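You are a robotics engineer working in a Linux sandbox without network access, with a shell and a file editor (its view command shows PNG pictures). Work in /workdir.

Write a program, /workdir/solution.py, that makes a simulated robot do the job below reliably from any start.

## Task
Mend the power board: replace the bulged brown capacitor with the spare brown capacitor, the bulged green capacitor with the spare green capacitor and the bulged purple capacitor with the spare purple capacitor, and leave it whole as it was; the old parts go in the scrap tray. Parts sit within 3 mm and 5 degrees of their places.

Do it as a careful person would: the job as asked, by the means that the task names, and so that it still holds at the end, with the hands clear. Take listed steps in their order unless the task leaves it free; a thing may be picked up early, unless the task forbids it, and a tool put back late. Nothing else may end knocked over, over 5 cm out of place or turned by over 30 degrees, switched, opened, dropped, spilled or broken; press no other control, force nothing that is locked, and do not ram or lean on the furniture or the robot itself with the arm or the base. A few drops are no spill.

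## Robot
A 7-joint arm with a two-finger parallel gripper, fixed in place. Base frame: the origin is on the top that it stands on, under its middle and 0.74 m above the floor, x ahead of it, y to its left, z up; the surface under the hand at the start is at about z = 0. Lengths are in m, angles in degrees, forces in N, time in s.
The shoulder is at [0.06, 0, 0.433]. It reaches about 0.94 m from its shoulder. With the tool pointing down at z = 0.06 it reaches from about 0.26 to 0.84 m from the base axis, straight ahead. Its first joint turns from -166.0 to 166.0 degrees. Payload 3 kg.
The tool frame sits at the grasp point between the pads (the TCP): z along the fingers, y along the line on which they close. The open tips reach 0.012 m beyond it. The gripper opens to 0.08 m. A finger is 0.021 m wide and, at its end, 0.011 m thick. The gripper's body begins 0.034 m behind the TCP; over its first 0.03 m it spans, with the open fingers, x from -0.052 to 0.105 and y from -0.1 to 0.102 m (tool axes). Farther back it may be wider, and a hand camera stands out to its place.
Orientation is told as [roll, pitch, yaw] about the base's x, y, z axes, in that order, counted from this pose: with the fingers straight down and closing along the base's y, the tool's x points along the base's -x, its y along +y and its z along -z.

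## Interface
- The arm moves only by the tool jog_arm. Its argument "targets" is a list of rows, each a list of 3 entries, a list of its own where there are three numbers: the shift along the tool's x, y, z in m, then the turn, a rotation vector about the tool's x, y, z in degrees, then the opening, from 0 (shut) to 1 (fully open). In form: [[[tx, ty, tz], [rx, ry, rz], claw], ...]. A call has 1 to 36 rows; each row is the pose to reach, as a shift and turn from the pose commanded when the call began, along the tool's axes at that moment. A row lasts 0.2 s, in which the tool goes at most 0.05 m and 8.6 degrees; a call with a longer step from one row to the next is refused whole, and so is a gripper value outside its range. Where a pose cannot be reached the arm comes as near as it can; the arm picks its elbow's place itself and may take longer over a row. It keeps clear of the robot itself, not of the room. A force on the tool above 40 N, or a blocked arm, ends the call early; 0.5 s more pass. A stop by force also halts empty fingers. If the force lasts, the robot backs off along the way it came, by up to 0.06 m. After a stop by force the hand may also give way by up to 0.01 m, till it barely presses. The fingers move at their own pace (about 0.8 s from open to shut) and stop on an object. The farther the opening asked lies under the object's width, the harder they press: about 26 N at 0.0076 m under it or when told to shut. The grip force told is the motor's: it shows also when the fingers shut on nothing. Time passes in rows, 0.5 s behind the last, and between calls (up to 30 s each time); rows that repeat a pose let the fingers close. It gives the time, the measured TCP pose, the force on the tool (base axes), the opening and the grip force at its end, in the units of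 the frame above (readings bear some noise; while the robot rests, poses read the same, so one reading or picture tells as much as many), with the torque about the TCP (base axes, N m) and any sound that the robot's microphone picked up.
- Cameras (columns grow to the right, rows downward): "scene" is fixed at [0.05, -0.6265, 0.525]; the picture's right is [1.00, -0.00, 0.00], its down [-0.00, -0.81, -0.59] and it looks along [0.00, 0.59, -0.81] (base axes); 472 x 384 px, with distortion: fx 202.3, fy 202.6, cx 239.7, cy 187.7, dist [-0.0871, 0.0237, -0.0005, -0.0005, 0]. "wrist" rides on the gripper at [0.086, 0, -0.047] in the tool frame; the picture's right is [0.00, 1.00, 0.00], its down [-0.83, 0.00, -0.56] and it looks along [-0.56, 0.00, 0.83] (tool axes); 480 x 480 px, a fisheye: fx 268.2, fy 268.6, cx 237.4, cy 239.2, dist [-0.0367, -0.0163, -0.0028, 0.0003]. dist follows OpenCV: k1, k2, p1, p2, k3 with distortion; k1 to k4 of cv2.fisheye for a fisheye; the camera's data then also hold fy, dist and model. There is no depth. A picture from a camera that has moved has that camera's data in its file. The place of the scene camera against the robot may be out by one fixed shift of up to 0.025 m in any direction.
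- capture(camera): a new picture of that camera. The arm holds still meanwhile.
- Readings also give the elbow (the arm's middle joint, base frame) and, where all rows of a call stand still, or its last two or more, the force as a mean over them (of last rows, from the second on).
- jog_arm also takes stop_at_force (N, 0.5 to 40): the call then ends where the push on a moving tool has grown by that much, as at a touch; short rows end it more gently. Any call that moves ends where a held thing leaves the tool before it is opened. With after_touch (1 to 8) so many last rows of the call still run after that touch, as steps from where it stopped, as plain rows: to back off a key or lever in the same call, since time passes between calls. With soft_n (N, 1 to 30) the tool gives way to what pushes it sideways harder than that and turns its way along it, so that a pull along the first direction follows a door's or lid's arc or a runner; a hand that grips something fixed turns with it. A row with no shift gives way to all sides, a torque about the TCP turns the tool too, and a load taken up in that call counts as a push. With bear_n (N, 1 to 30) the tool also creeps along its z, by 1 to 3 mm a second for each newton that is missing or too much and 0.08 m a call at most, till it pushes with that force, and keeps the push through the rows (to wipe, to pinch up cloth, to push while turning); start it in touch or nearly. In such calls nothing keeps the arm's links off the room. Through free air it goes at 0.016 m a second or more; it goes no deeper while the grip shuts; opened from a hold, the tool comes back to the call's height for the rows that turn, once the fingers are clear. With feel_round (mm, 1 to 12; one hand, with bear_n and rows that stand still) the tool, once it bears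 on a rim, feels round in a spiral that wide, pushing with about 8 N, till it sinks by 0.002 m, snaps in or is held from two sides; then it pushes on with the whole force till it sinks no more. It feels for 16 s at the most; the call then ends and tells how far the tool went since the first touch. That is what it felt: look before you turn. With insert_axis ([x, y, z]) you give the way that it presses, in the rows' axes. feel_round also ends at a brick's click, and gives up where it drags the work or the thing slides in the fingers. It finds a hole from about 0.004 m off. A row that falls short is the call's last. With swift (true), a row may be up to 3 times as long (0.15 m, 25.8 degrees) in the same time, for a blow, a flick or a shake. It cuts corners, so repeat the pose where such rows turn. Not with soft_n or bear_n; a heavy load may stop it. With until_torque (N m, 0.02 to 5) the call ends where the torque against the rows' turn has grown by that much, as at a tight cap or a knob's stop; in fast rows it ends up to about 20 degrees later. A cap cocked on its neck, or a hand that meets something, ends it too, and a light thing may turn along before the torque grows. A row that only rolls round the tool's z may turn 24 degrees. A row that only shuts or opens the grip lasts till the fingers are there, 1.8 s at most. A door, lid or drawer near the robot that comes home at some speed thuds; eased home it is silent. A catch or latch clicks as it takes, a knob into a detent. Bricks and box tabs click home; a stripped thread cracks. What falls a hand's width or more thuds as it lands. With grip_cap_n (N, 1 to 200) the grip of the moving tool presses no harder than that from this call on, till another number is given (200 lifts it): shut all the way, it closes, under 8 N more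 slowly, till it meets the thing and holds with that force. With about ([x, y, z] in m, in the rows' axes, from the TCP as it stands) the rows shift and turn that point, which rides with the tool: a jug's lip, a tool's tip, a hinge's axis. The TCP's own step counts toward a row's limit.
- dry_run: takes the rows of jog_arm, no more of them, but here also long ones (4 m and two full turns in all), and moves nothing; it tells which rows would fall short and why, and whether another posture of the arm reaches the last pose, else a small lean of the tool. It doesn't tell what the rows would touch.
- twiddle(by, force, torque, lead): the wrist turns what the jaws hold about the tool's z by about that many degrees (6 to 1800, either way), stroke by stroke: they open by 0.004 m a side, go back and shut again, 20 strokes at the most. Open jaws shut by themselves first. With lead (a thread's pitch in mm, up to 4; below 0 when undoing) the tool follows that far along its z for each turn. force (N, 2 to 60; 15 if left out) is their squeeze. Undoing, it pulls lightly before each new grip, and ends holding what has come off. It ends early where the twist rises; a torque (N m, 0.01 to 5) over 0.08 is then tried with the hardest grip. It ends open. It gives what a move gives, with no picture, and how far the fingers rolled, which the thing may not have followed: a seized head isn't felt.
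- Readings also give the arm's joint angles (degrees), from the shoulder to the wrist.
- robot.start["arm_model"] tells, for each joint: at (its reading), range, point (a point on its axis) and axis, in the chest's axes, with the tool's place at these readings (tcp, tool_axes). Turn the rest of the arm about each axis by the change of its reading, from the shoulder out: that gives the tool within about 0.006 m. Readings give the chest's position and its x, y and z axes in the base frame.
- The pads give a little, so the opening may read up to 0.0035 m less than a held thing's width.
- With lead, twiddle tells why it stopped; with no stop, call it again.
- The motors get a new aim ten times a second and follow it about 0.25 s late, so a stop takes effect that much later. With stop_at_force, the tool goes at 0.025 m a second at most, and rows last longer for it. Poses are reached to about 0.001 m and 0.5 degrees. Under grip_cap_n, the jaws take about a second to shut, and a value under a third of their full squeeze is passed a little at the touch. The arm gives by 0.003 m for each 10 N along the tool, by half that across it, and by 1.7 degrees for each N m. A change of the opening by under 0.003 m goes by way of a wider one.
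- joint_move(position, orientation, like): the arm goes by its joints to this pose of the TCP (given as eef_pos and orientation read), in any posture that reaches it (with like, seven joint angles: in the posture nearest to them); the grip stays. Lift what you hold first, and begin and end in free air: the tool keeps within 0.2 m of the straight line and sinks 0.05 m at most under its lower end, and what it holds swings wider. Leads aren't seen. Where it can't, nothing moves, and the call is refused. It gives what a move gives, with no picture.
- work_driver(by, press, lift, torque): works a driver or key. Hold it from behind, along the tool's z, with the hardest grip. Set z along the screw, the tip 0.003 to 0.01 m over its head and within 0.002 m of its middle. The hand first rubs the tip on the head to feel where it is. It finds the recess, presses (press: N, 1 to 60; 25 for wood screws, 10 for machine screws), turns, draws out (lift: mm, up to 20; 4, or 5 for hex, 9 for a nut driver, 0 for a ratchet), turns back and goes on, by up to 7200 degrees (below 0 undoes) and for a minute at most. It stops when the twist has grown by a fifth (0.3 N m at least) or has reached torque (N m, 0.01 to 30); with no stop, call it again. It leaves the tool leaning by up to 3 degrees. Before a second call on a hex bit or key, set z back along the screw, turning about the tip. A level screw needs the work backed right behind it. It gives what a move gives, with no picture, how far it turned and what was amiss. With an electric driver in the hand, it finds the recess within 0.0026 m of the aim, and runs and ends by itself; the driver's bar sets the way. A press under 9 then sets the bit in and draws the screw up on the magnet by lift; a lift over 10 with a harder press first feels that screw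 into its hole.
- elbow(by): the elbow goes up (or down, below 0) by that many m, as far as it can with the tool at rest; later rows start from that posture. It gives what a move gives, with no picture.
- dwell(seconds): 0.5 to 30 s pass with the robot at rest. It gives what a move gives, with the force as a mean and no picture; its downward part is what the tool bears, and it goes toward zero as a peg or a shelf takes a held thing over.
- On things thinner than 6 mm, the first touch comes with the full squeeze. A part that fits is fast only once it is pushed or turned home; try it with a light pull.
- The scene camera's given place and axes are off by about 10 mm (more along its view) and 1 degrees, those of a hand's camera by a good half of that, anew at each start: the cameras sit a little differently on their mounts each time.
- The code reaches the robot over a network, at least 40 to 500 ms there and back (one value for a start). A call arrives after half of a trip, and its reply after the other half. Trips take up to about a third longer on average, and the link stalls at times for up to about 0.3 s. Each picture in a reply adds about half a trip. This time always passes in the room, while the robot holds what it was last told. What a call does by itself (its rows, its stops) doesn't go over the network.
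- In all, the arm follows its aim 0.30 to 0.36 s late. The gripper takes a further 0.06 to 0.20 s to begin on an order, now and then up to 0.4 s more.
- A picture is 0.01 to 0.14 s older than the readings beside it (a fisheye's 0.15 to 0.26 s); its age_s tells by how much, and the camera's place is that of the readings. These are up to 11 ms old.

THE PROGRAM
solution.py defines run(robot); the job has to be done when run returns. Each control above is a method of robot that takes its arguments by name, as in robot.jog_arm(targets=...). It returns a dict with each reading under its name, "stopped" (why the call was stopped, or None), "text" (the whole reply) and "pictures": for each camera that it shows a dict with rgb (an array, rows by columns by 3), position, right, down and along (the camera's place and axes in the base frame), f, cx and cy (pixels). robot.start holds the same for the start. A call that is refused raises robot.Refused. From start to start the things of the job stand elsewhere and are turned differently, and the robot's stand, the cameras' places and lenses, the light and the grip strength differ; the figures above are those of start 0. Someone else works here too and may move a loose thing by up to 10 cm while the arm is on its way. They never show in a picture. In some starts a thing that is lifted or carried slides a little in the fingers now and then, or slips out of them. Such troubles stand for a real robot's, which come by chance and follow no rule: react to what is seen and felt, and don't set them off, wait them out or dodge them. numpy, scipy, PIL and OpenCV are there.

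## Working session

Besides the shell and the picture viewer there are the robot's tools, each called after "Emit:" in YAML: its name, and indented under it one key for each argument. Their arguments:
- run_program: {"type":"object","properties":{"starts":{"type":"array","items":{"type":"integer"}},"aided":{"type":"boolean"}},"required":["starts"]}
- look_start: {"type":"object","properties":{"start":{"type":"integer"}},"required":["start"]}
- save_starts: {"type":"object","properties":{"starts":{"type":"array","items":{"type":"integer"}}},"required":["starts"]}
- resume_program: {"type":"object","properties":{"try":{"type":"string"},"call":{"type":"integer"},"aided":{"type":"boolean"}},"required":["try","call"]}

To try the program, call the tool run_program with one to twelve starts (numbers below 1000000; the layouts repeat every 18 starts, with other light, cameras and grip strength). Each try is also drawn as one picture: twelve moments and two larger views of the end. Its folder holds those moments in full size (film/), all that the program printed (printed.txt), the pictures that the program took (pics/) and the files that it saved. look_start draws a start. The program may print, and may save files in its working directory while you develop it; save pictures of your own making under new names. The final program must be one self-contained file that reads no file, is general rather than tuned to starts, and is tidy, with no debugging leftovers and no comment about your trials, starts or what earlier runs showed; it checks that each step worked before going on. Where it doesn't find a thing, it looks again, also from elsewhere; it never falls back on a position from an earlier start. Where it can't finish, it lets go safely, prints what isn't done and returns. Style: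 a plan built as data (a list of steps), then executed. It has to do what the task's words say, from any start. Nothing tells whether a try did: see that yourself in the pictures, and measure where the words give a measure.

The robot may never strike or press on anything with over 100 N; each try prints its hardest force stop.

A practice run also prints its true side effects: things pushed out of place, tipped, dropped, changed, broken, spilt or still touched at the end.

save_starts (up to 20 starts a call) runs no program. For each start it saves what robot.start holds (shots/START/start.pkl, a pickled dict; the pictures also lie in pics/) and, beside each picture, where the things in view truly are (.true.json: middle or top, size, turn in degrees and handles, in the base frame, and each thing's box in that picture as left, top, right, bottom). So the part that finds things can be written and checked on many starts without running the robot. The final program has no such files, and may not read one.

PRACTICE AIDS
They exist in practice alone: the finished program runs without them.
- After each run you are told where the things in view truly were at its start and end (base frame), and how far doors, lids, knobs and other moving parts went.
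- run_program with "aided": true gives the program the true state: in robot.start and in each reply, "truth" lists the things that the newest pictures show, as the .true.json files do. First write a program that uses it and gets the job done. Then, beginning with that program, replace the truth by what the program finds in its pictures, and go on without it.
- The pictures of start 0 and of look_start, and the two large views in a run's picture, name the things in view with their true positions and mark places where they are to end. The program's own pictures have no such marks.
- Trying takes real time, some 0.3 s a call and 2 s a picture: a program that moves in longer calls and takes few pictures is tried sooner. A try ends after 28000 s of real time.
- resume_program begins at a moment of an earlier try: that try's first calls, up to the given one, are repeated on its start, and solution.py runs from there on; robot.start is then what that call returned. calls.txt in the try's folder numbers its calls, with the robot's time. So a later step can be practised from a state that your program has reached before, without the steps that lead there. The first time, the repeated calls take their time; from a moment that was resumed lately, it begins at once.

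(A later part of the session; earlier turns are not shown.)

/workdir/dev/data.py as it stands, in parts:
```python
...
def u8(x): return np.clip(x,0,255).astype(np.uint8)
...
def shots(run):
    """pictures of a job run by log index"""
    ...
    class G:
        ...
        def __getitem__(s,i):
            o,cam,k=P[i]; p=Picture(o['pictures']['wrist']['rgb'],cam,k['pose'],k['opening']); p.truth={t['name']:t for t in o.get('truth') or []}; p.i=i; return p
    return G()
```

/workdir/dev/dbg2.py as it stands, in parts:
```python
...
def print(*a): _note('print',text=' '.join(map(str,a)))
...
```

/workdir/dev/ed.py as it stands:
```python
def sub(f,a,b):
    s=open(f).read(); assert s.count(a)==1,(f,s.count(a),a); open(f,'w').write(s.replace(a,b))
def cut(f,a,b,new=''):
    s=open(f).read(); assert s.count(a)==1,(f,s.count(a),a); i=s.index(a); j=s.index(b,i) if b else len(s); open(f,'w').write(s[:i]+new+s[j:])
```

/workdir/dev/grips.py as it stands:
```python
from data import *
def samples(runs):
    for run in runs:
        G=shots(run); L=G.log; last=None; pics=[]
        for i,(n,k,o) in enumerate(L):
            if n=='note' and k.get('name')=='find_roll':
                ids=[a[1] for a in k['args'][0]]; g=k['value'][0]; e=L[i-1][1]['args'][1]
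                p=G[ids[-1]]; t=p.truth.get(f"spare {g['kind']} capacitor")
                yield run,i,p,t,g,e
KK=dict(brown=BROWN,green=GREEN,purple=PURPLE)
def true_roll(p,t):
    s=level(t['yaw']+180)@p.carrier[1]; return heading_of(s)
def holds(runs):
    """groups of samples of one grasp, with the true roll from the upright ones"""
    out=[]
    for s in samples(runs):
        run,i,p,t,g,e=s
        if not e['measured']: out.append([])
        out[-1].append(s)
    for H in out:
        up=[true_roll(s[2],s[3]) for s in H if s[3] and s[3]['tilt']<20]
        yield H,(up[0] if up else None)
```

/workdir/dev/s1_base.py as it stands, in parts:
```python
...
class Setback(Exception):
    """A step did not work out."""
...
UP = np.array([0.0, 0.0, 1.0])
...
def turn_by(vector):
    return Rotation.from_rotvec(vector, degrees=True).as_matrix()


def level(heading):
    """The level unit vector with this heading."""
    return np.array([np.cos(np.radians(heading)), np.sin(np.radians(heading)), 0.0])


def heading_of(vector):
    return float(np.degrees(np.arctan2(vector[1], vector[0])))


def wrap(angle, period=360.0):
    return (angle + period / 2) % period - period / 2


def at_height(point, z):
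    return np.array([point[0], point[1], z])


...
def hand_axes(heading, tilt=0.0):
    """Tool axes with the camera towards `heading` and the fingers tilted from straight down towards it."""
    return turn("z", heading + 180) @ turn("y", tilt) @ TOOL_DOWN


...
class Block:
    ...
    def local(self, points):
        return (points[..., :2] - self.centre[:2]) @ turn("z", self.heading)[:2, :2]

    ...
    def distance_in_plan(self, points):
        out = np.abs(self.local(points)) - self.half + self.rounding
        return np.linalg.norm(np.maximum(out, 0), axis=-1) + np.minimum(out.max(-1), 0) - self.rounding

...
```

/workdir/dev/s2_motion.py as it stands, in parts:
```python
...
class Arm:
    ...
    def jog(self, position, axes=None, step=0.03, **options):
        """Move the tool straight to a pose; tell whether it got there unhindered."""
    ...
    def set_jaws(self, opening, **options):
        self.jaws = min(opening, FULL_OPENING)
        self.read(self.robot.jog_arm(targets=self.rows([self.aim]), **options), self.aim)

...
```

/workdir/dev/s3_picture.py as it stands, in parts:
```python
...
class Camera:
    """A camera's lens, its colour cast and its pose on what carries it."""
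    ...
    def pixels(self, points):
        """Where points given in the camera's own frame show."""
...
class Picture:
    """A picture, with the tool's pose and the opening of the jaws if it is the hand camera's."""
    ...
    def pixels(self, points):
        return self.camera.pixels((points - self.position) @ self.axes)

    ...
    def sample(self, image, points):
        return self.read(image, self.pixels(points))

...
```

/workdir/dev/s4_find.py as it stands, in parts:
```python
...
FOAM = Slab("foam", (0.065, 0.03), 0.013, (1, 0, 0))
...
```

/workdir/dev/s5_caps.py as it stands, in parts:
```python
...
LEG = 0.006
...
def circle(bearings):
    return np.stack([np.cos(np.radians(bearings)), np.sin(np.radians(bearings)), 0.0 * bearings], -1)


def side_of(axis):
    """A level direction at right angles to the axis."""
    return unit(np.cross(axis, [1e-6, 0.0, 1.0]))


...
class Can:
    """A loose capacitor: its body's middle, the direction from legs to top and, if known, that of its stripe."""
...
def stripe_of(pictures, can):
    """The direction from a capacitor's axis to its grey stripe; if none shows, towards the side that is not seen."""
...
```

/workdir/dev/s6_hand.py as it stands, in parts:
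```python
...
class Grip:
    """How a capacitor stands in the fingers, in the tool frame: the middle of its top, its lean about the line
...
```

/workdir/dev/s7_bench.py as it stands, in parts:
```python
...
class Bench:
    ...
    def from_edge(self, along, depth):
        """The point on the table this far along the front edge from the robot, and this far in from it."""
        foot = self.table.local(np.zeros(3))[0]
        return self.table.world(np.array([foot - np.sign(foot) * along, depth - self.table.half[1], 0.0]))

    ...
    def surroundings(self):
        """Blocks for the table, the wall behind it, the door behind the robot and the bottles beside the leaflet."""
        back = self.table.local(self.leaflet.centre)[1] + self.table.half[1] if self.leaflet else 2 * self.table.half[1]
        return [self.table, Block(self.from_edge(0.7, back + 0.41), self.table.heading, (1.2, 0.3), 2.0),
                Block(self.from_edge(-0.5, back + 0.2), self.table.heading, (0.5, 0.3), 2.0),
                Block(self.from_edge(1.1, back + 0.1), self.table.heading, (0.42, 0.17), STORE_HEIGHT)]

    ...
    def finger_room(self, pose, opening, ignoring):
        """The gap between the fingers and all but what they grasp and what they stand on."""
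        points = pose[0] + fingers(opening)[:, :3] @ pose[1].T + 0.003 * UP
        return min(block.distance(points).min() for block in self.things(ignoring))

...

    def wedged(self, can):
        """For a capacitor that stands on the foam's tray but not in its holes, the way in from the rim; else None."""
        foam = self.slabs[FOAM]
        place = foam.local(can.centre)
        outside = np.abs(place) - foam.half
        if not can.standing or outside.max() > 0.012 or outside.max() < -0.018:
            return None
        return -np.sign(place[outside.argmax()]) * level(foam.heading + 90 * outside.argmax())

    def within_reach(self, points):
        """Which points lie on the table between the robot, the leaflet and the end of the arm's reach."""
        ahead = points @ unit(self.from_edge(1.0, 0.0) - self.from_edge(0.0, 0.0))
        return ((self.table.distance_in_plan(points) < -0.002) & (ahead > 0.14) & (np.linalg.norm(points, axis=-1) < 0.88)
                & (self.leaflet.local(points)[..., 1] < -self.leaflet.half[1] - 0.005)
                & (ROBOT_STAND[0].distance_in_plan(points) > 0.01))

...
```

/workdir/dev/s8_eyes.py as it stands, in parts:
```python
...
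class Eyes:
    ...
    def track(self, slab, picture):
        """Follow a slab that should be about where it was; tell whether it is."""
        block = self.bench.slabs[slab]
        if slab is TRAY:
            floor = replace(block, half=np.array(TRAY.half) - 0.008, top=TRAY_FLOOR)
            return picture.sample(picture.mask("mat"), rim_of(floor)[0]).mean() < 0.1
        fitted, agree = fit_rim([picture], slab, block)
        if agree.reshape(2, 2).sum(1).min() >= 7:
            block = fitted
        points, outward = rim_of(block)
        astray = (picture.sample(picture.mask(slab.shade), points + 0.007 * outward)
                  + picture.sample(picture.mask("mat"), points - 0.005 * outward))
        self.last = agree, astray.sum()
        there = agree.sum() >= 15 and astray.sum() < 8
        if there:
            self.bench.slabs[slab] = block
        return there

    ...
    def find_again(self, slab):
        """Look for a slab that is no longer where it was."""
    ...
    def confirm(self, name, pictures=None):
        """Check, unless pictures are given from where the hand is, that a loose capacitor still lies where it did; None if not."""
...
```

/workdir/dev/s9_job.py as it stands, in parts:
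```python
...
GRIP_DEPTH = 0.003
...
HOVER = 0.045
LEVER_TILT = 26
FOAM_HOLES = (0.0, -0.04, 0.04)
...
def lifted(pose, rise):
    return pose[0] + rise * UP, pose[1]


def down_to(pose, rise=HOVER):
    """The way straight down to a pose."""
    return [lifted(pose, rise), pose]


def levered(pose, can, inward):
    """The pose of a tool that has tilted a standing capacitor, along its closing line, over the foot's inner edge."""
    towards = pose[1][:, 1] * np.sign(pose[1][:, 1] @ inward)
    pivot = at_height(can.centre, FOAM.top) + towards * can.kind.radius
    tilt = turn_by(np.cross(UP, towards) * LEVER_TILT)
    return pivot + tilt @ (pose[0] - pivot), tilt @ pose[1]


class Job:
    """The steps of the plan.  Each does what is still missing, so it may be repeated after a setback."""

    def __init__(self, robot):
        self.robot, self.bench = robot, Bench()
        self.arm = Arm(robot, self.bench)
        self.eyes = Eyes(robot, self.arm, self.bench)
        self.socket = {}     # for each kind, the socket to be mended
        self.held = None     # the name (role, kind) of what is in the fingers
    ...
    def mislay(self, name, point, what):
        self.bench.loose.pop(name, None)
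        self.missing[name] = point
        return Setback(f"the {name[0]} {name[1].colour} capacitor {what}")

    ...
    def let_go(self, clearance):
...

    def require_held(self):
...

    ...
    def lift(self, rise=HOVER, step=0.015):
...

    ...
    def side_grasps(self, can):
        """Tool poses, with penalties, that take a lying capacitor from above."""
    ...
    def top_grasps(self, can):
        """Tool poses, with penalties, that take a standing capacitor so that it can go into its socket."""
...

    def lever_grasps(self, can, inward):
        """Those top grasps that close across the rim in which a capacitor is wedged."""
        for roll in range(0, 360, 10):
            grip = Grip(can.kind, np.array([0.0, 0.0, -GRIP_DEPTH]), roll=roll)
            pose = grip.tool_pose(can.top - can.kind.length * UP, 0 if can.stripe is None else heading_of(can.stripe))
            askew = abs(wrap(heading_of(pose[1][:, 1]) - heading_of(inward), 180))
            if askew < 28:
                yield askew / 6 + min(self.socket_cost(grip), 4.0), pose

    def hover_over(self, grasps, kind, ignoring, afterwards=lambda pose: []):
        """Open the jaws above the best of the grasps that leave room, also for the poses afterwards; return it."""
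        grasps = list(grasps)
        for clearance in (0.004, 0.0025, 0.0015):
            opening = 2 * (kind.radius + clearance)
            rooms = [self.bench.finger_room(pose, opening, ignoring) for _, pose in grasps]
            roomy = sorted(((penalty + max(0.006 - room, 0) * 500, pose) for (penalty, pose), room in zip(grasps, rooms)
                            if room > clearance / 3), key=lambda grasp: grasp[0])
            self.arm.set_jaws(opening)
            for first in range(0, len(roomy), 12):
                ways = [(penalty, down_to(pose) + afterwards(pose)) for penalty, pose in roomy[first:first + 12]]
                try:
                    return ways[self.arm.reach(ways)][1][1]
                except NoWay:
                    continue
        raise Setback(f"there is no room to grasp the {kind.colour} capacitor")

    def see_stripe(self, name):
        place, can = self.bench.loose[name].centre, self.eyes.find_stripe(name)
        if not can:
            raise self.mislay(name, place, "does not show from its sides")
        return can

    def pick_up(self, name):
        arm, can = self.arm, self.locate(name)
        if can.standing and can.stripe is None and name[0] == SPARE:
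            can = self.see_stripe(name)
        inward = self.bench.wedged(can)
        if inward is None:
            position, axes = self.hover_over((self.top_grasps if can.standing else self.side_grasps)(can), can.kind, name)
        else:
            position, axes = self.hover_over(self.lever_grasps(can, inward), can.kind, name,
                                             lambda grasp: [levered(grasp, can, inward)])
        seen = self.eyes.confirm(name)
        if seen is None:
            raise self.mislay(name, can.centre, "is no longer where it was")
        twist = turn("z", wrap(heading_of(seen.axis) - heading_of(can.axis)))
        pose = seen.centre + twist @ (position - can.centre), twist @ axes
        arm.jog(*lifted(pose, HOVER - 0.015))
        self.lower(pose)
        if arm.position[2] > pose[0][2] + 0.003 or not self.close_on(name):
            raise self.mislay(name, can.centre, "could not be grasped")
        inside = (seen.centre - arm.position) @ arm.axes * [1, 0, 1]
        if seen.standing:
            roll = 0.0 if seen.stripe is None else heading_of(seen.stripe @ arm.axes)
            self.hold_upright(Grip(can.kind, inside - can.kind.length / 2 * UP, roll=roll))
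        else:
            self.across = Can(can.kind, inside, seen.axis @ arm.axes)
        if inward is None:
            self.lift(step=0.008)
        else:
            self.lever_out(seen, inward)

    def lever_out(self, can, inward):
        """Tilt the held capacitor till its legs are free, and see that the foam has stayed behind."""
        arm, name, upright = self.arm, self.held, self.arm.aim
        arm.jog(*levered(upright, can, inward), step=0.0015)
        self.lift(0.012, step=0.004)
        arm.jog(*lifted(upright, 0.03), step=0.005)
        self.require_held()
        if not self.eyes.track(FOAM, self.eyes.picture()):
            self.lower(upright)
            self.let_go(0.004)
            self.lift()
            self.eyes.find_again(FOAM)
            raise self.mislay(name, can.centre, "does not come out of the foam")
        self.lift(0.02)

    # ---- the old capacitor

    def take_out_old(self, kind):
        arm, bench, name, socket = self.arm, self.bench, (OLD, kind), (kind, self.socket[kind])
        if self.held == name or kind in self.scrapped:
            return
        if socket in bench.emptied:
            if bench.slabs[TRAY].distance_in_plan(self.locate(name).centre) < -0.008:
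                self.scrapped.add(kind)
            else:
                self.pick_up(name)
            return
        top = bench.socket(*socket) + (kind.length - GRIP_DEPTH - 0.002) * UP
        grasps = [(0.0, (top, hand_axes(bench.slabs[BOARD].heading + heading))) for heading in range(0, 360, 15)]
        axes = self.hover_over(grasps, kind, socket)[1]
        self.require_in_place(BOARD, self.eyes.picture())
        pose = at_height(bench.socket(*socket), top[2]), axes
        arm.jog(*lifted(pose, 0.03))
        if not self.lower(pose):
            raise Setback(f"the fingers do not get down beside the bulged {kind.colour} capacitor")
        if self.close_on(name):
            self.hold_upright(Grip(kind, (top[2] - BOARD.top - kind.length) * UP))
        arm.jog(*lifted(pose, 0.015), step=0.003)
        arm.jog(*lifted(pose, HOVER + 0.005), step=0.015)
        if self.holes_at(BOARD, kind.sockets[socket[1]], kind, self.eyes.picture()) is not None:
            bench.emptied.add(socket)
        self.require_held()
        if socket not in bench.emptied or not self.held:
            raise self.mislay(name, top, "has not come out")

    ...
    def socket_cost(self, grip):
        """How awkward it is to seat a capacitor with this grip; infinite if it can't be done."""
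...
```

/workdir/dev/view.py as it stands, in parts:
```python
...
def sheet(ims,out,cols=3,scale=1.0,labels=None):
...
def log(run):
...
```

```bash
cd /workdir/dev && cat > t.py <<'EOF'
from ed import *
sub('s8_eyes.py','''        self.last = agree, astray.sum()
        there = agree.sum() >= 15 and astray.sum() < 8''','''        there = agree.sum() >= 15 and astray.sum() < 14''')
sub('s7_bench.py','self.from_edge(-0.5, back + 0.2)','self.from_edge(-0.5, back + 0.26)')
cut('s9_job.py','    def lever_grasps(','    def hover_over(','''    def lever_grasps(self, can, along):
        """For a wedged capacitor: penalties, grasps that close along the rim, and the poses that lever it out."""
        foot = at_height(can.centre, FOAM.top)
        for heading in heading_of(along) + np.array([90, 270, 80, 100, 260, 280]):
            pose = can.top - GRIP_DEPTH * UP, hand_axes(heading)
            grip = Grip(can.kind, -GRIP_DEPTH * UP, roll=0 if can.stripe is None else heading_of(can.stripe @ pose[1]))
            penalty = abs(wrap(heading - heading_of(along) - 90, 180)) / 10 + min(self.socket_cost(grip), 3.0)
            for towards in (pose[1][:, 1], -pose[1][:, 1]):
                if self.bench.slabs[FOAM].distance_in_plan(foot + towards * 0.024) < 0.011:
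                    for tilt in LEVER_TILTS:
                        pivot, tilting = foot + towards * can.kind.radius, turn_by(np.cross(UP, towards) * tilt)
                        levered = pivot + tilting @ (pose[0] - pivot), tilting @ pose[1]
                        yield penalty + max(LEVER_TILTS) - tilt + self.arm.random.uniform(0, 1), pose, levered

''')
cut('s9_job.py','    def hover_over(','    def see_stripe(','''    def hover_over(self, grasps, kind, ignoring):
        """Of (penalty, grasp, further poses), take the best that leaves room, open the jaws above it; return its poses."""
        grasps = list(grasps)
        for clearance in (0.004, 0.0025, 0.0015):
            opening = 2 * (kind.radius + clearance)
            rooms = [self.bench.finger_room(grasp[1], opening, ignoring) for grasp in grasps]
            ways = sorted(((penalty + max(0.006 - room, 0) * 500, down_to(pose) + further)
                           for (penalty, pose, *further), room in zip(grasps, rooms) if room > clearance / 3),
                          key=lambda way: way[0])
            self.arm.set_jaws(opening)
            for first in range(0, len(ways), 12):
                try:
                    return ways[first + self.arm.reach(ways[first:first + 12])][1][1:]
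                except NoWay:
                    continue
        raise Setback(f"there is no room to grasp the {kind.colour} capacitor")

''')
cut('s9_job.py','        inward = self.bench.wedged(can)','        seen = self.eyes.confirm(name)','''        rim = self.bench.rim_under(can)
        grasps = (self.lever_grasps(can, rim) if rim is not None
                  else self.top_grasps(can) if can.standing else self.side_grasps(can))
        poses = self.hover_over(grasps, can.kind, name)
''')
sub('s9_job.py','''        pose = seen.centre + twist @ (position - can.centre), twist @ axes
''','''        pose, *levered = [(seen.centre + twist @ (position - can.centre), twist @ axes) for position, axes in poses]
''')
sub('s9_job.py','''        if inward is None:
            self.lift(step=0.008)
        else:
            self.lever_out(seen, inward)
''','''        if levered:
            self.lever_out(*levered)
        else:
            self.lift(step=0.008)
''')
cut('s9_job.py','    def lever_out(','    # ---- the old capacitor','''    def lever_out(self, tilted):
        """Tilt the held capacitor till its legs are free, and see that the foam has stayed behind."""
        arm, name, upright = self.arm, self.held, self.arm.aim
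        arm.jog(*tilted, step=0.0015)
        self.lift(0.022, step=0.002)
        if not self.eyes.track(FOAM, self.eyes.picture()):
            arm.jog(*tilted, step=0.003)
            arm.jog(*upright, step=0.002)
            self.let_go(0.004)
            self.lift()
            self.eyes.find_again(FOAM)
            raise self.mislay(name, upright[0], "does not come out of the foam")
        arm.jog(*lifted(upright, HOVER), step=0.008)
        self.require_held()

''')
cut('s9_job.py','def levered(pose','class Job:')
sub('s9_job.py','LEVER_TILT = 26','LEVER_TILTS = (33, 30, 27)')
sub('s9_job.py','axes = self.hover_over(grasps, kind, socket)[1]','axes = self.hover_over(grasps, kind, socket)[0][1]')
cut('s7_bench.py','    def wedged(','    def within_reach(','''    def rim_under(self, can):
        """If a capacitor stands with its legs wedged at the rim of the foam's tray, the way that rim runs; else None."""
        foam = self.slabs[FOAM]
        outside = np.abs(foam.local(can.centre)) - foam.half
        if can.standing and -0.018 < outside.max() < 0.012:
            return level(foam.heading + 90 * outside.argmin())
        return None

''')
EOF
python t.py; cat > stripes.py <<'EOF'
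from grips import *
def cases(runs,most=40):
    for run in runs:
        G=shots(run); L=G.log; c=0
        for i,(_,k,o) in enumerate(L):
            if _=='note' and k.get('name')=='stripe_of' and c<most:
                c+=1; v=k['args'][1]
                yield run,i,Can(KK[v['kind']],v['centre'],v['axis']),[G[a[1]] for a in k['args'][0]],k['value']
def truths(run):
    """log index of stripe_of -> true stripe direction"""
    T={}; H=list(holds([run])); L=log(run)
    S=[i for i,(n,k,o) in enumerate(L) if n=='note' and k.get('name')=='stripe_of']
    for i in S:
        nxt=[(h,r) for h,r in H if h[0][1]>i]
        if nxt and nxt[0][1] is not None and nxt[0][0][0][1]-i<45 and not any(i<j<nxt[0][0][0][1] for j in S): T[i]=nxt[0][0][0][2].carrier[1]@level(nxt[0][1])
    return T
def save(runs,f):
    out=[]
    for run in runs:
        T=truths(run)
        for r,i,can,pics,v in cases([run]):
            if i in T: out.append((run,i,can.kind.colour,can.centre,can.axis,[(u8(p.rgb/p.camera.gain+0.5),p.camera.__dict__,p.carrier,p.opening) for p in pics],T[i]))
    pickle.dump(out,open(f,'wb'))
def load(*fs):
    for f in fs:
        for run,i,c,centre,axis,pics,t in pickle.load(open(f,'rb')):
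            P=[]
            for rgb,cd,carrier,op in pics:
                cam=Camera.__new__(Camera); cam.__dict__.update(cd); P.append(Picture(rgb,cam,carrier,op))
            yield run,i,Can(KK[c],centre,axis),P,t
EOF
sed -i "s/p.i=i; return p/p.i=i; p.opening=k['opening']; return p/" data.py
cat > t.py <<'EOF'
from stripes import *
save([f'029_start{n}' for n in (2,5,7,9)],'../v/str029.pkl')
def legs(pictures,can):
    side = side_of(can.axis)
    normals = circle(np.arange(0, 360, 5)) @ np.array([side, np.cross(can.axis, side), can.axis])
    reach = can.kind.length / 2 + np.linspace(0.0025, LEG - 0.0005, 4)[:, None]
    pairs=normals*can.kind.pitch/2
    points = can.centre - can.axis * reach + np.stack([pairs, -pairs], 1)[:, :, None]
    out=[]
    for picture in pictures:
        red = np.log(picture.rgb[..., 0] + 15)
        ridges = cv2.dilate(cv2.morphologyEx(red, cv2.MORPH_TOPHAT, np.ones((7, 7))), np.ones((3, 3)))
        out.append(np.sqrt(picture.sample(ridges, points).mean(2).prod(1)))
    return np.array(out)
ims=[];lab=[]
for run,i,can,pics,t in load('../v/str029.pkl'):
    side=side_of(can.axis); B=np.array([side,np.cross(can.axis,side),can.axis]); a=heading_of(B@t)%360; s=heading_of(B@stripe_of(pics,can))%360
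    l=legs(pics,can); e=l.sum(0)[:36]
    print(run[-6:],i,can.kind.colour,'U' if can.standing else 'L','true',round(a),'err',round(wrap(s-a)),'leg err',round(wrap(e.argmax()*5-a,180)),'at true/90off',e[int(round(a/5))%36].round(2),e[int(round(a/5)+18)%36].round(2),l.max(1).round(2))
    if not can.standing:
      for p in pics:
        c=np.round(p.pixels(can.centre)).astype(int); im=cv2.resize(u8(p.rgb*1.3)[c[1]-35:c[1]+35,c[0]-50:c[0]+50],None,fx=2.4,fy=2.4,interpolation=cv2.INTER_CUBIC)
        for sg in (-1,1):
            q=(p.pixels(can.centre+sg*t*can.kind.pitch/2-can.axis*(can.kind.length/2+LEG))-c+[50.5,35.5])*2.4; cv2.circle(im,tuple(int(x) for x in q),2,(255,0,0),1)
        ims.append(im); lab.append(f'{run[-1]} {i} {a:.0f}')
sheet(ims,'../v/a.png',6,1,lab)
EOF
python t.py
```

```text
start2 209 brown L true 81 err 49 leg err 19 at true/90off 0.83 0.23 [0.74 0.14]
start2 423 brown L true 91 err -36 leg err -1 at true/90off 1.01 0.77 [0.92 0.09]
start2 539 green U true 35 err -5 leg err 10 at true/90off 0.57 0.34 [0.27 0.3  0.08]
start2 689 purple L true 189 err -4 leg err 26 at true/90off 0.48 0.43 [0.35 0.3 ]
start5 183 brown L true 189 err -4 leg err 1 at true/90off 0.92 0.21 [0.63 0.29]
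start5 330 green L true 169 err -14 leg err -9 at true/90off 0.87 0.56 [0.67 0.29]
start5 468 purple L true 191 err -6 leg err -6 at true/90off 0.66 0.49 [0.39 0.28]
start7 169 brown L true 191 err -1 leg err 9 at true/90off 0.47 0.2 [0.39 0.09]
start7 381 green L true 188 err -3 leg err 2 at true/90off 0.63 0.23 [0.42 0.21]
start7 587 purple L true 206 err -1 leg err 4 at true/90off 0.83 0.27 [0.46 0.39]
start9 184 brown L true 190 err -5 leg err 0 at true/90off 1.62 0.3 [0.78 0.83]
start9 303 green U true 24 err -4 leg err 56 at true/90off 0.62 0.41 [0.48 0.2  0.17]
start9 535 purple L true 189 err -4 leg err 1 at true/90off 0.68 0.47 [0.37 0.31]
```

View /workdir/v/a.png

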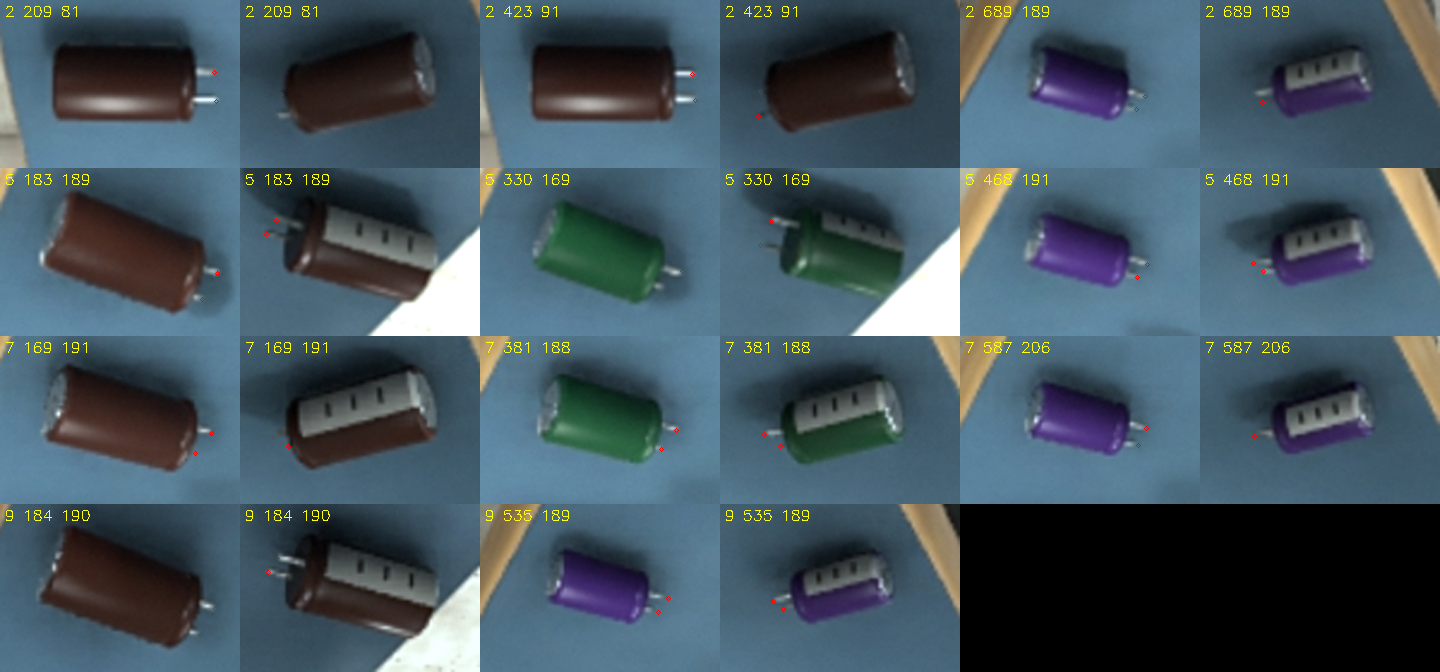

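```bash
cd /workdir/dev; ls; wc -l s*.py; cat build.sh; cat s1_base.py s2_motion.py
```

```text
build.sh
cal0.py
data.py
dbg.py
dbg2.py
e1.py
e10.py
e11.py
e12.py
e13.py
e2.py
e3.py
e4.py
e5.py
e6.py
e7.py
e8.py
e9.py
ed.py
grips.py
kin0.py
model.py
s1_base.py
s2_motion.py
s3_picture.py
s4_find.py
s5_caps.py
s6_hand.py
s7_bench.py
s8_eyes.py
s9_job.py
stripes.py
t.py
tb.py
tr.py
view.py
x1.py
x2.py
xlib.py
  121 s1_base.py
  273 s2_motion.py
  130 s3_picture.py
  148 s4_find.py
  188 s5_caps.py
  139 s6_hand.py
   89 s7_bench.py
  186 s8_eyes.py
  583 s9_job.py
   30 stripes.py
 1887 total
cd /workdir/dev
if [ "$1" = final ]; then cat s[1-9]_*.py > ../solution.py; else cat s[1-9]_*.py dbg2.py $1 > ../solution.py; fi
python -c "import ast;ast.parse(open('../solution.py').read());exec(open('../solution.py').read())"; wc -l ../solution.py
"""Mend the power board: swap its three bulged capacitors for the spares.

Lengths are in metres, angles in degrees, forces in newtons.  A pose is a pair
(position, axes) in the base frame, with the axes as the columns of a matrix.
"""
from dataclasses import dataclass, replace
from functools import lru_cache
from itertools import islice

import cv2
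import numpy as np
from scipy import ndimage
from scipy.optimize import least_squares, minimize
from scipy.spatial.transform import Rotation


class Setback(Exception):
    """A step did not work out."""


class NoWay(Setback):
    """The arm cannot get to a pose."""


class Lost(Setback):
    """A thing was not found anywhere."""


# --------------------------------------------------------------------------- geometry

UP = np.array([0.0, 0.0, 1.0])
TOOL_DOWN = np.diag([-1.0, 1.0, -1.0])


def turn(axis, angle):
    return Rotation.from_euler(axis, angle, degrees=True).as_matrix()


def turn_vector(matrix):
    return Rotation.from_matrix(matrix).as_rotvec(degrees=True)


def turn_by(vector):
    return Rotation.from_rotvec(vector, degrees=True).as_matrix()


def level(heading):
    """The level unit vector with this heading."""
    return np.array([np.cos(np.radians(heading)), np.sin(np.radians(heading)), 0.0])


def heading_of(vector):
    return float(np.degrees(np.arctan2(vector[1], vector[0])))


def wrap(angle, period=360.0):
    return (angle + period / 2) % period - period / 2


def at_height(point, z):
    return np.array([point[0], point[1], z])


def apart(one, other):
    """The distance in plan."""
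    return np.linalg.norm(one[..., :2] - other[..., :2], axis=-1)


def hand_axes(heading, tilt=0.0):
    """Tool axes with the camera towards `heading` and the fingers tilted from straight down towards it."""
    return turn("z", heading + 180) @ turn("y", tilt) @ TOOL_DOWN


def axes_from_angles(angles):
    return turn("xyz", angles) @ TOOL_DOWN


def angles_from_axes(axes):
    m = axes @ TOOL_DOWN
    yaw = np.arctan2(m[1, 0], m[0, 0])
    rest = turn("z", -np.degrees(yaw)) @ m
    return np.degrees([np.arctan2(-rest[1, 2], rest[1, 1]), np.arctan2(-rest[2, 0], rest[0, 0]), yaw])


def between(start, end, step, turn_step=7.0):
    """Poses on the straight way from one pose (left out) to another."""
    shift, twist = end[0] - start[0], turn_vector(start[1].T @ end[1])
    count = max(1, int(np.ceil(max(np.linalg.norm(shift) / step, np.linalg.norm(twist) / turn_step))))
    return [(start[0] + shift * k / count, start[1] @ turn_by(twist * k / count)) for k in range(1, count + 1)]


def lattice(*ranges):
    return np.stack(np.meshgrid(*ranges, indexing="ij"), -1)


@dataclass
class Block:
    """An upright box, or with `rounding` equal to its half sizes an upright cylinder."""
    centre: np.ndarray
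    heading: float
    half: tuple
    top: float
    bottom: float = -1.0
    rounding: float = 0.0

    def local(self, points):
        return (points[..., :2] - self.centre[:2]) @ turn("z", self.heading)[:2, :2]

    def world(self, points):
        return points @ turn("z", self.heading).T + at_height(self.centre, self.top)

    def distance_in_plan(self, points):
        out = np.abs(self.local(points)) - self.half + self.rounding
        return np.linalg.norm(np.maximum(out, 0), axis=-1) + np.minimum(out.max(-1), 0) - self.rounding

    def distance(self, points):
        plan = self.distance_in_plan(points)
        rise = np.maximum(points[..., 2] - self.top, self.bottom - points[..., 2])
        return np.hypot(np.maximum(plan, 0), np.maximum(rise, 0)) + np.minimum(np.maximum(plan, rise), 0)


# --------------------------------------------------------------------------- the arm

FULL_OPENING = 0.08
FINGER_TIP = 0.012
FINGER_HALF_WIDTH = 0.0105
ROBOT_STAND = [
    Block(np.array([0.0, 0.05]), 0.0, (0.152, 0.177), 0.101),
    Block(np.array([0.02, 0.0]), 0.0, (0.115, 0.095), 0.24, rounding=0.07),
    Block(np.array([0.06, 0.0]), 0.0, (0.075, 0.075), 0.5, rounding=0.075),
]


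def spheres(xs, ys, zs, radius):
    centres = lattice(xs, ys, zs).reshape(-1, 3)
    return np.column_stack([centres, np.full(len(centres), radius)])


HAND = np.vstack([
    spheres([-0.012, 0.012], np.linspace(-0.092, 0.092, 15), [-0.044], 0.012),
    spheres([0.0], np.linspace(-0.074, 0.074, 7), [-0.072], 0.034),
    spheres([-0.037], [-0.015, 0.015], [-0.077, -0.1], 0.02),
    spheres([0.094], [0.0], [-0.057], 0.023),
    spheres([0.07], [0.0], [-0.082], 0.016),
    spheres([0.045], [0.0], [-0.1], 0.02),
    spheres([0.0], [0.0], [-0.125], 0.06),
    spheres([0.0], [0.0], [-0.18, -0.24], 0.07),
])


def fingers(opening):
    """Points on the two fingers, in the tool frame."""
    across = np.linspace(-FINGER_HALF_WIDTH, FINGER_HALF_WIDTH, 5)
    return np.vstack([spheres(across, side * (opening / 2 + np.array([0.0, 0.5, 1.0]) * thickness), [z], 0.0)
                      for z, thickness in ((FINGER_TIP, 0.011), (0.002, 0.0135), (-0.01, 0.02), (-0.024, 0.027))
                      for side in (-1, 1)])


class Kinematics:
    """The arm's geometry; every method works on many postures at once."""

    def __init__(self, start):
        model, chest, origin = start["arm_model"], np.array(start["chest axes"]).T, np.array(start["chest position"])
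        self.reference = np.array(model["at"])
        self.low, self.high = np.array(model["range"]).T
        self.points = np.array(model["point"]) @ chest.T + origin
        self.axes = np.array(model["axis"]) @ chest.T
        self.axes /= np.linalg.norm(self.axes, axis=1, keepdims=True)
        self.tcp = chest @ model["tcp"] + origin
        self.tool = Rotation.from_matrix(chest @ np.array(model["tool_axes"]).T).as_matrix()

    def forward(self, postures):
        """TCP, tool axes, joint points and joint axes."""
        rotation, shift = np.tile(np.eye(3), (len(postures), 1, 1)), np.zeros((len(postures), 3))
        points, axes = [], []
        for point, axis, angle in zip(self.points, self.axes, (postures - self.reference).T):
            points.append(rotation @ point + shift)
            axes.append(rotation @ axis)
            rotation = rotation @ turn_by(angle[:, None] * axis)
            shift = points[-1] - rotation @ point
        return rotation @ self.tcp + shift, rotation @ self.tool, np.stack(points, 1), np.stack(axes, 1)

    def pose(self, posture):
        tcp, tool = self.forward(posture[None])[:2]
        return tcp[0], tool[0]

    def solve(self, postures, pose, rounds, centring=0.0):
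        """Bring the postures to the pose by least joint motion; also tell which of them got there."""
        for done in range(rounds + 1):
            tcp, tool, points, axes = self.forward(postures)
            error = np.hstack([pose[0] - tcp, 0.2 * np.radians(turn_vector(pose[1] @ tool.transpose(0, 2, 1)))])
            if done == rounds:
                return postures, np.linalg.norm(error, axis=1) < 5e-4
            rates = np.concatenate([np.cross(axes, tcp[:, None] - points), 0.2 * axes], 2)
            inverse = rates @ np.linalg.inv(rates.transpose(0, 2, 1) @ rates + 2e-5 * np.eye(6))
            push = np.maximum(self.low + 20 - postures, 0) - np.maximum(postures - self.high + 20, 0)
            push = np.radians(push) * (centring if done < rounds - 4 else 0.0)
            error -= np.einsum("njk,nj->nk", rates, push)
            change = np.degrees(np.einsum("njk,nk->nj", inverse, error) + push)
            change *= 25 / np.maximum(np.abs(change).max(1, keepdims=True), 25)
            postures = np.clip(postures + change, self.low, self.high)

    def postures_for(self, pose, present):
        """A spread of postures that reach the pose."""
        bearing = heading_of(pose[0] - self.points[0])
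        seeds = [[bearing - swivel, 25, swivel, 130, forearm, 25, hand]
                 for swivel in (-30, 0, 30) for forearm in range(-150, 151, 50) for hand in (-160, -80, 0, 80)]
        postures, reached = self.solve(np.vstack([present, seeds]), pose, 24, centring=0.3)
        postures = postures[reached & (np.abs(postures[:, 2]) < 100)]
        return postures[np.unique(np.round(postures / 12), axis=0, return_index=True)[1]]

    def strain(self, postures):
        """How awkward each posture is: joints near their ends, the elbow low or to the side."""
        room = np.minimum(postures - self.low, self.high - postures)
        elbow = self.forward(postures)[2][:, 3]
        swivel = np.abs(postures[:, 2]) / 60 + np.maximum(0.55 - elbow[:, 2], 0) * 10
        return (np.maximum(1 - room / 20, 0) ** 2).sum(1) * 3 + swivel + np.where(room.min(1) < 2.5, np.inf, 0)

    def body(self, postures, carried):
        """Sphere centres and radii of the hand, of the tool-frame spheres `carried`, and of wrist and forearm."""
        tcp, tool, points, _ = self.forward(postures)
        riding = np.vstack([HAND, carried])
        share = np.linspace(0, 1, 5)[:, None]
        forearm = points[:, None, 4] * (1 - share) + points[:, None, 3] * share
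        centres = np.concatenate([tcp[:, None] + riding[:, :3] @ tool.transpose(0, 2, 1), forearm], 1)
        return centres, np.concatenate([riding[:, 3], [0.09, 0.09, 0.075, 0.075, 0.09]])


class Arm:
    """Moves the robot.  `bench.distance(points)` tells how far points are from what stands about."""

    def __init__(self, robot, bench):
        self.robot, self.bench = robot, bench
        self.kinematics = Kinematics(robot.start)
        self.random = np.random.default_rng(0)
        self.load = np.zeros((0, 4))  # spheres (tool frame) that cover what is held
        self.blocked = []             # postures in which the arm met something
        self.read(robot.start)
        self.jaws = min(self.opening, FULL_OPENING)

    def read(self, reply, aim=None):
        """Take in a reply.  Rows count from the aim; after a stop that is where the tool is."""
        self.position, self.axes = np.array(reply["eef_pos"]), axes_from_angles(reply["orientation"])
        self.posture, self.opening = np.array(reply["joint angles"]), reply["opening"]
        self.force = np.array(reply.get("mean force", reply["contact_force"]))
        self.stopped, self.heard = bool(reply["stopped"]), str(reply.get("heard") or "")
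        self.aim = self.pose if aim is None or self.stopped or np.linalg.norm(aim[0] - self.position) > 0.004 else aim

    @property
    def pose(self):
        return self.position, self.axes

    # ---- planning

    def gaps(self, postures, opening=None):
        """Least distance to anything for each posture: of hand and arm, and of the fingers with their load."""
        carried = np.vstack([fingers(self.opening if opening is None else opening), self.load])
        centres, radii = self.kinematics.body(postures, carried)
        gap = self.bench.distance(centres) - radii
        for block in ROBOT_STAND:
            gap[:, :-3] = np.minimum(gap[:, :-3], block.distance(centres[:, :-3]) - radii[:-3])
        for posture in self.blocked:
            gap[:, 0] = np.minimum(gap[:, 0], (np.abs(postures - posture)[:, :4].max(1) - 4) / 500)
        front = np.zeros(len(radii), bool)
        front[len(HAND):len(HAND) + len(carried)] = True
        return gap[:, ~front].min(1), gap[:, front].min(1)

    def options(self, way, opening=None, margin=0.004):
        """Postures, with their costs and best first, from which the tool can be jogged along a list of poses."""
        starts = self.kinematics.postures_for(way[0], self.posture)
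        if not len(starts):
            return []
        postures, worst = starts, self.kinematics.strain(starts)
        body, front = self.gaps(starts, opening)
        worst[front < 0.006] = np.inf
        for start, end in zip(way, way[1:]):
            for pose in between(start, end, 0.015):
                postures, reached = self.kinematics.solve(postures, pose, 3)
                worst = np.maximum(worst, np.where(reached, self.kinematics.strain(postures), np.inf))
                body = np.minimum(body, self.gaps(postures, opening)[0])
        cost = worst + np.abs(starts - self.posture).max(1) / 150 + np.maximum(1 - body / 0.025, 0) * 2
        cost[body < margin] = np.inf
        return [(cost[k], starts[k]) for k in np.argsort(cost) if np.isfinite(cost[k])]

    def route_gap(self, route):
        """The least clearance along straight joint motions, with less asked close to the two ends."""
        postures = np.vstack([np.linspace(a, b, int(np.abs(b - a).max() / 3) + 2) for a, b in zip(route, route[1:])])
        gap = np.minimum(*self.gaps(postures))
        from_start, from_end = (np.abs(postures - end).max(1) for end in (route[0], route[-1]))
        wanted = np.minimum(0.02, np.minimum(0.7 * gap[0] + from_start * 3e-4, 0.7 * gap[-1] + from_end * 3e-4))
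        return (gap - wanted + 1e-3).min()

    def raised(self, posture, rise):
        position, axes = self.kinematics.pose(posture)
        outward = level(heading_of(position)) * rise * self.random.uniform(0, 0.6)
        return self.kinematics.solve(posture[None], (position + rise * UP + outward, axes), 8)[0][0]

    def route_to(self, goal, direct):
        routes = [[self.posture, goal]] if direct else []
        for rise in np.linspace(0.03, 0.3, 12):
            first, last = self.raised(self.posture, rise), self.raised(goal, rise)
            middle = self.raised((first + last) / 2 + self.random.normal(0, rise * 40, 7), rise / 2)
            routes += [[self.posture, self.raised((self.posture + goal) / 2, rise), goal],
                       [self.posture, first, last, goal], [self.posture, first, middle, last, goal]]
        if len(self.load):
            routes.sort(key=self.overhang)
        return next((route for route in routes if self.route_gap(route) > 0), None)

    def overhang(self, route):
        """How far a route takes the load out over the floor."""
        postures = np.vstack([np.linspace(a, b, 12) for a, b in zip(route, route[1:])])
        return max(self.bench.table.distance_in_plan(self.kinematics.forward(postures)[0]).max(), 0.0)

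    # ---- moving

    def swing(self, posture, pose=None, splits=2):
        """One straight joint motion, in halves if the robot refuses it whole; tell whether it was made."""
        aim = pose or self.kinematics.pose(posture)
        try:
            self.read(self.robot.joint_move(position=aim[0].tolist(), orientation=angles_from_axes(aim[1]).tolist(),
                                            like=posture.tolist()), aim)
        except self.robot.Refused:
            return (splits > 0 and self.swing((self.posture + posture) / 2, None, splits - 1)
                    and (self.stopped or self.swing(posture, aim, splits - 1)))
        return True

    def travel(self, goal, pose):
        """Go through free air to the posture that holds the pose; tell whether the arm got there."""
        for attempt in range(3):
            route = self.route_to(goal, direct=attempt == 0)
            if route is None:
                return False
            stops = [stop for a, b in zip(route, route[1:])
                     for stop in np.linspace(a, b, int(np.abs(b - a).max() / 70) + 2)[1:]]
            for stop in stops:
                before, last = self.posture, stop is stops[-1]
                if not self.swing(stop, pose if last else None):
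                    break
                if self.stopped:
                    self.blocked.append(self.posture)
                    self.swing(before)
                    raise Setback("the arm was stopped on its way")
                if last:
                    return True
                if np.abs(self.posture - stop).max() > 10:
                    break
        return False

    def rows(self, poses):
        origin, frame = self.aim
        return [[(frame.T @ (position - origin)).tolist(), turn_vector(frame.T @ axes).tolist(),
                 self.jaws / FULL_OPENING] for position, axes in poses]

    def shortfall(self, poses):
        """Why the tool would not get along these poses; empty if it would."""
        return str(self.robot.dry_run(targets=self.rows(poses)).get("would fall short") or "")

    def can_hold(self, pose):
        """Whether some posture holds the tool at the pose, clear of the robot itself."""
        shortfall = self.shortfall([pose])
        return not shortfall or "another posture" in shortfall

    def reach(self, ways, opening=None, margin=0.004):
        """Go to the start of the best of several (penalty, list of poses); return that one's index."""
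        ranked = sorted((cost + penalty, index, rank, posture) for index, (penalty, way) in enumerate(ways)
                        for rank, (cost, posture) in enumerate(self.options(way, opening, margin)[:3]))
        held = lru_cache(lambda index: self.can_hold(ways[index][1][-1]))
        for _, index, _, posture in islice((entry for entry in ranked if held(entry[1])), 8):
            way = ways[index][1]
            if self.travel(posture, way[0]) and (len(way) == 1 or not self.shortfall(way[1:])):
                return index
        raise NoWay("the arm finds no clear way there")

    def jog(self, position, axes=None, step=0.03, **options):
        """Move the tool straight to a pose; tell whether it got there unhindered."""
        goal = (np.asarray(position, float), self.aim[1] if axes is None else axes)
        while True:
            poses = between(self.aim, goal, step)
            self.read(self.robot.jog_arm(targets=self.rows(poses[:36]), **options), poses[:36][-1])
            if self.stopped or len(poses) <= 36:
                return not self.stopped and np.linalg.norm(self.position - goal[0]) < 0.005

    def set_jaws(self, opening, **options):
        self.jaws = min(opening, FULL_OPENING)
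        self.read(self.robot.jog_arm(targets=self.rows([self.aim]), **options), self.aim)

    def bear_down(self, force, **options):
        """Push along the tool with this force."""
        self.read(self.robot.jog_arm(targets=self.rows([self.aim] * 3), bear_n=force, **options))

    def rest(self):
        self.read(self.robot.dwell(seconds=0.5), self.aim)
```

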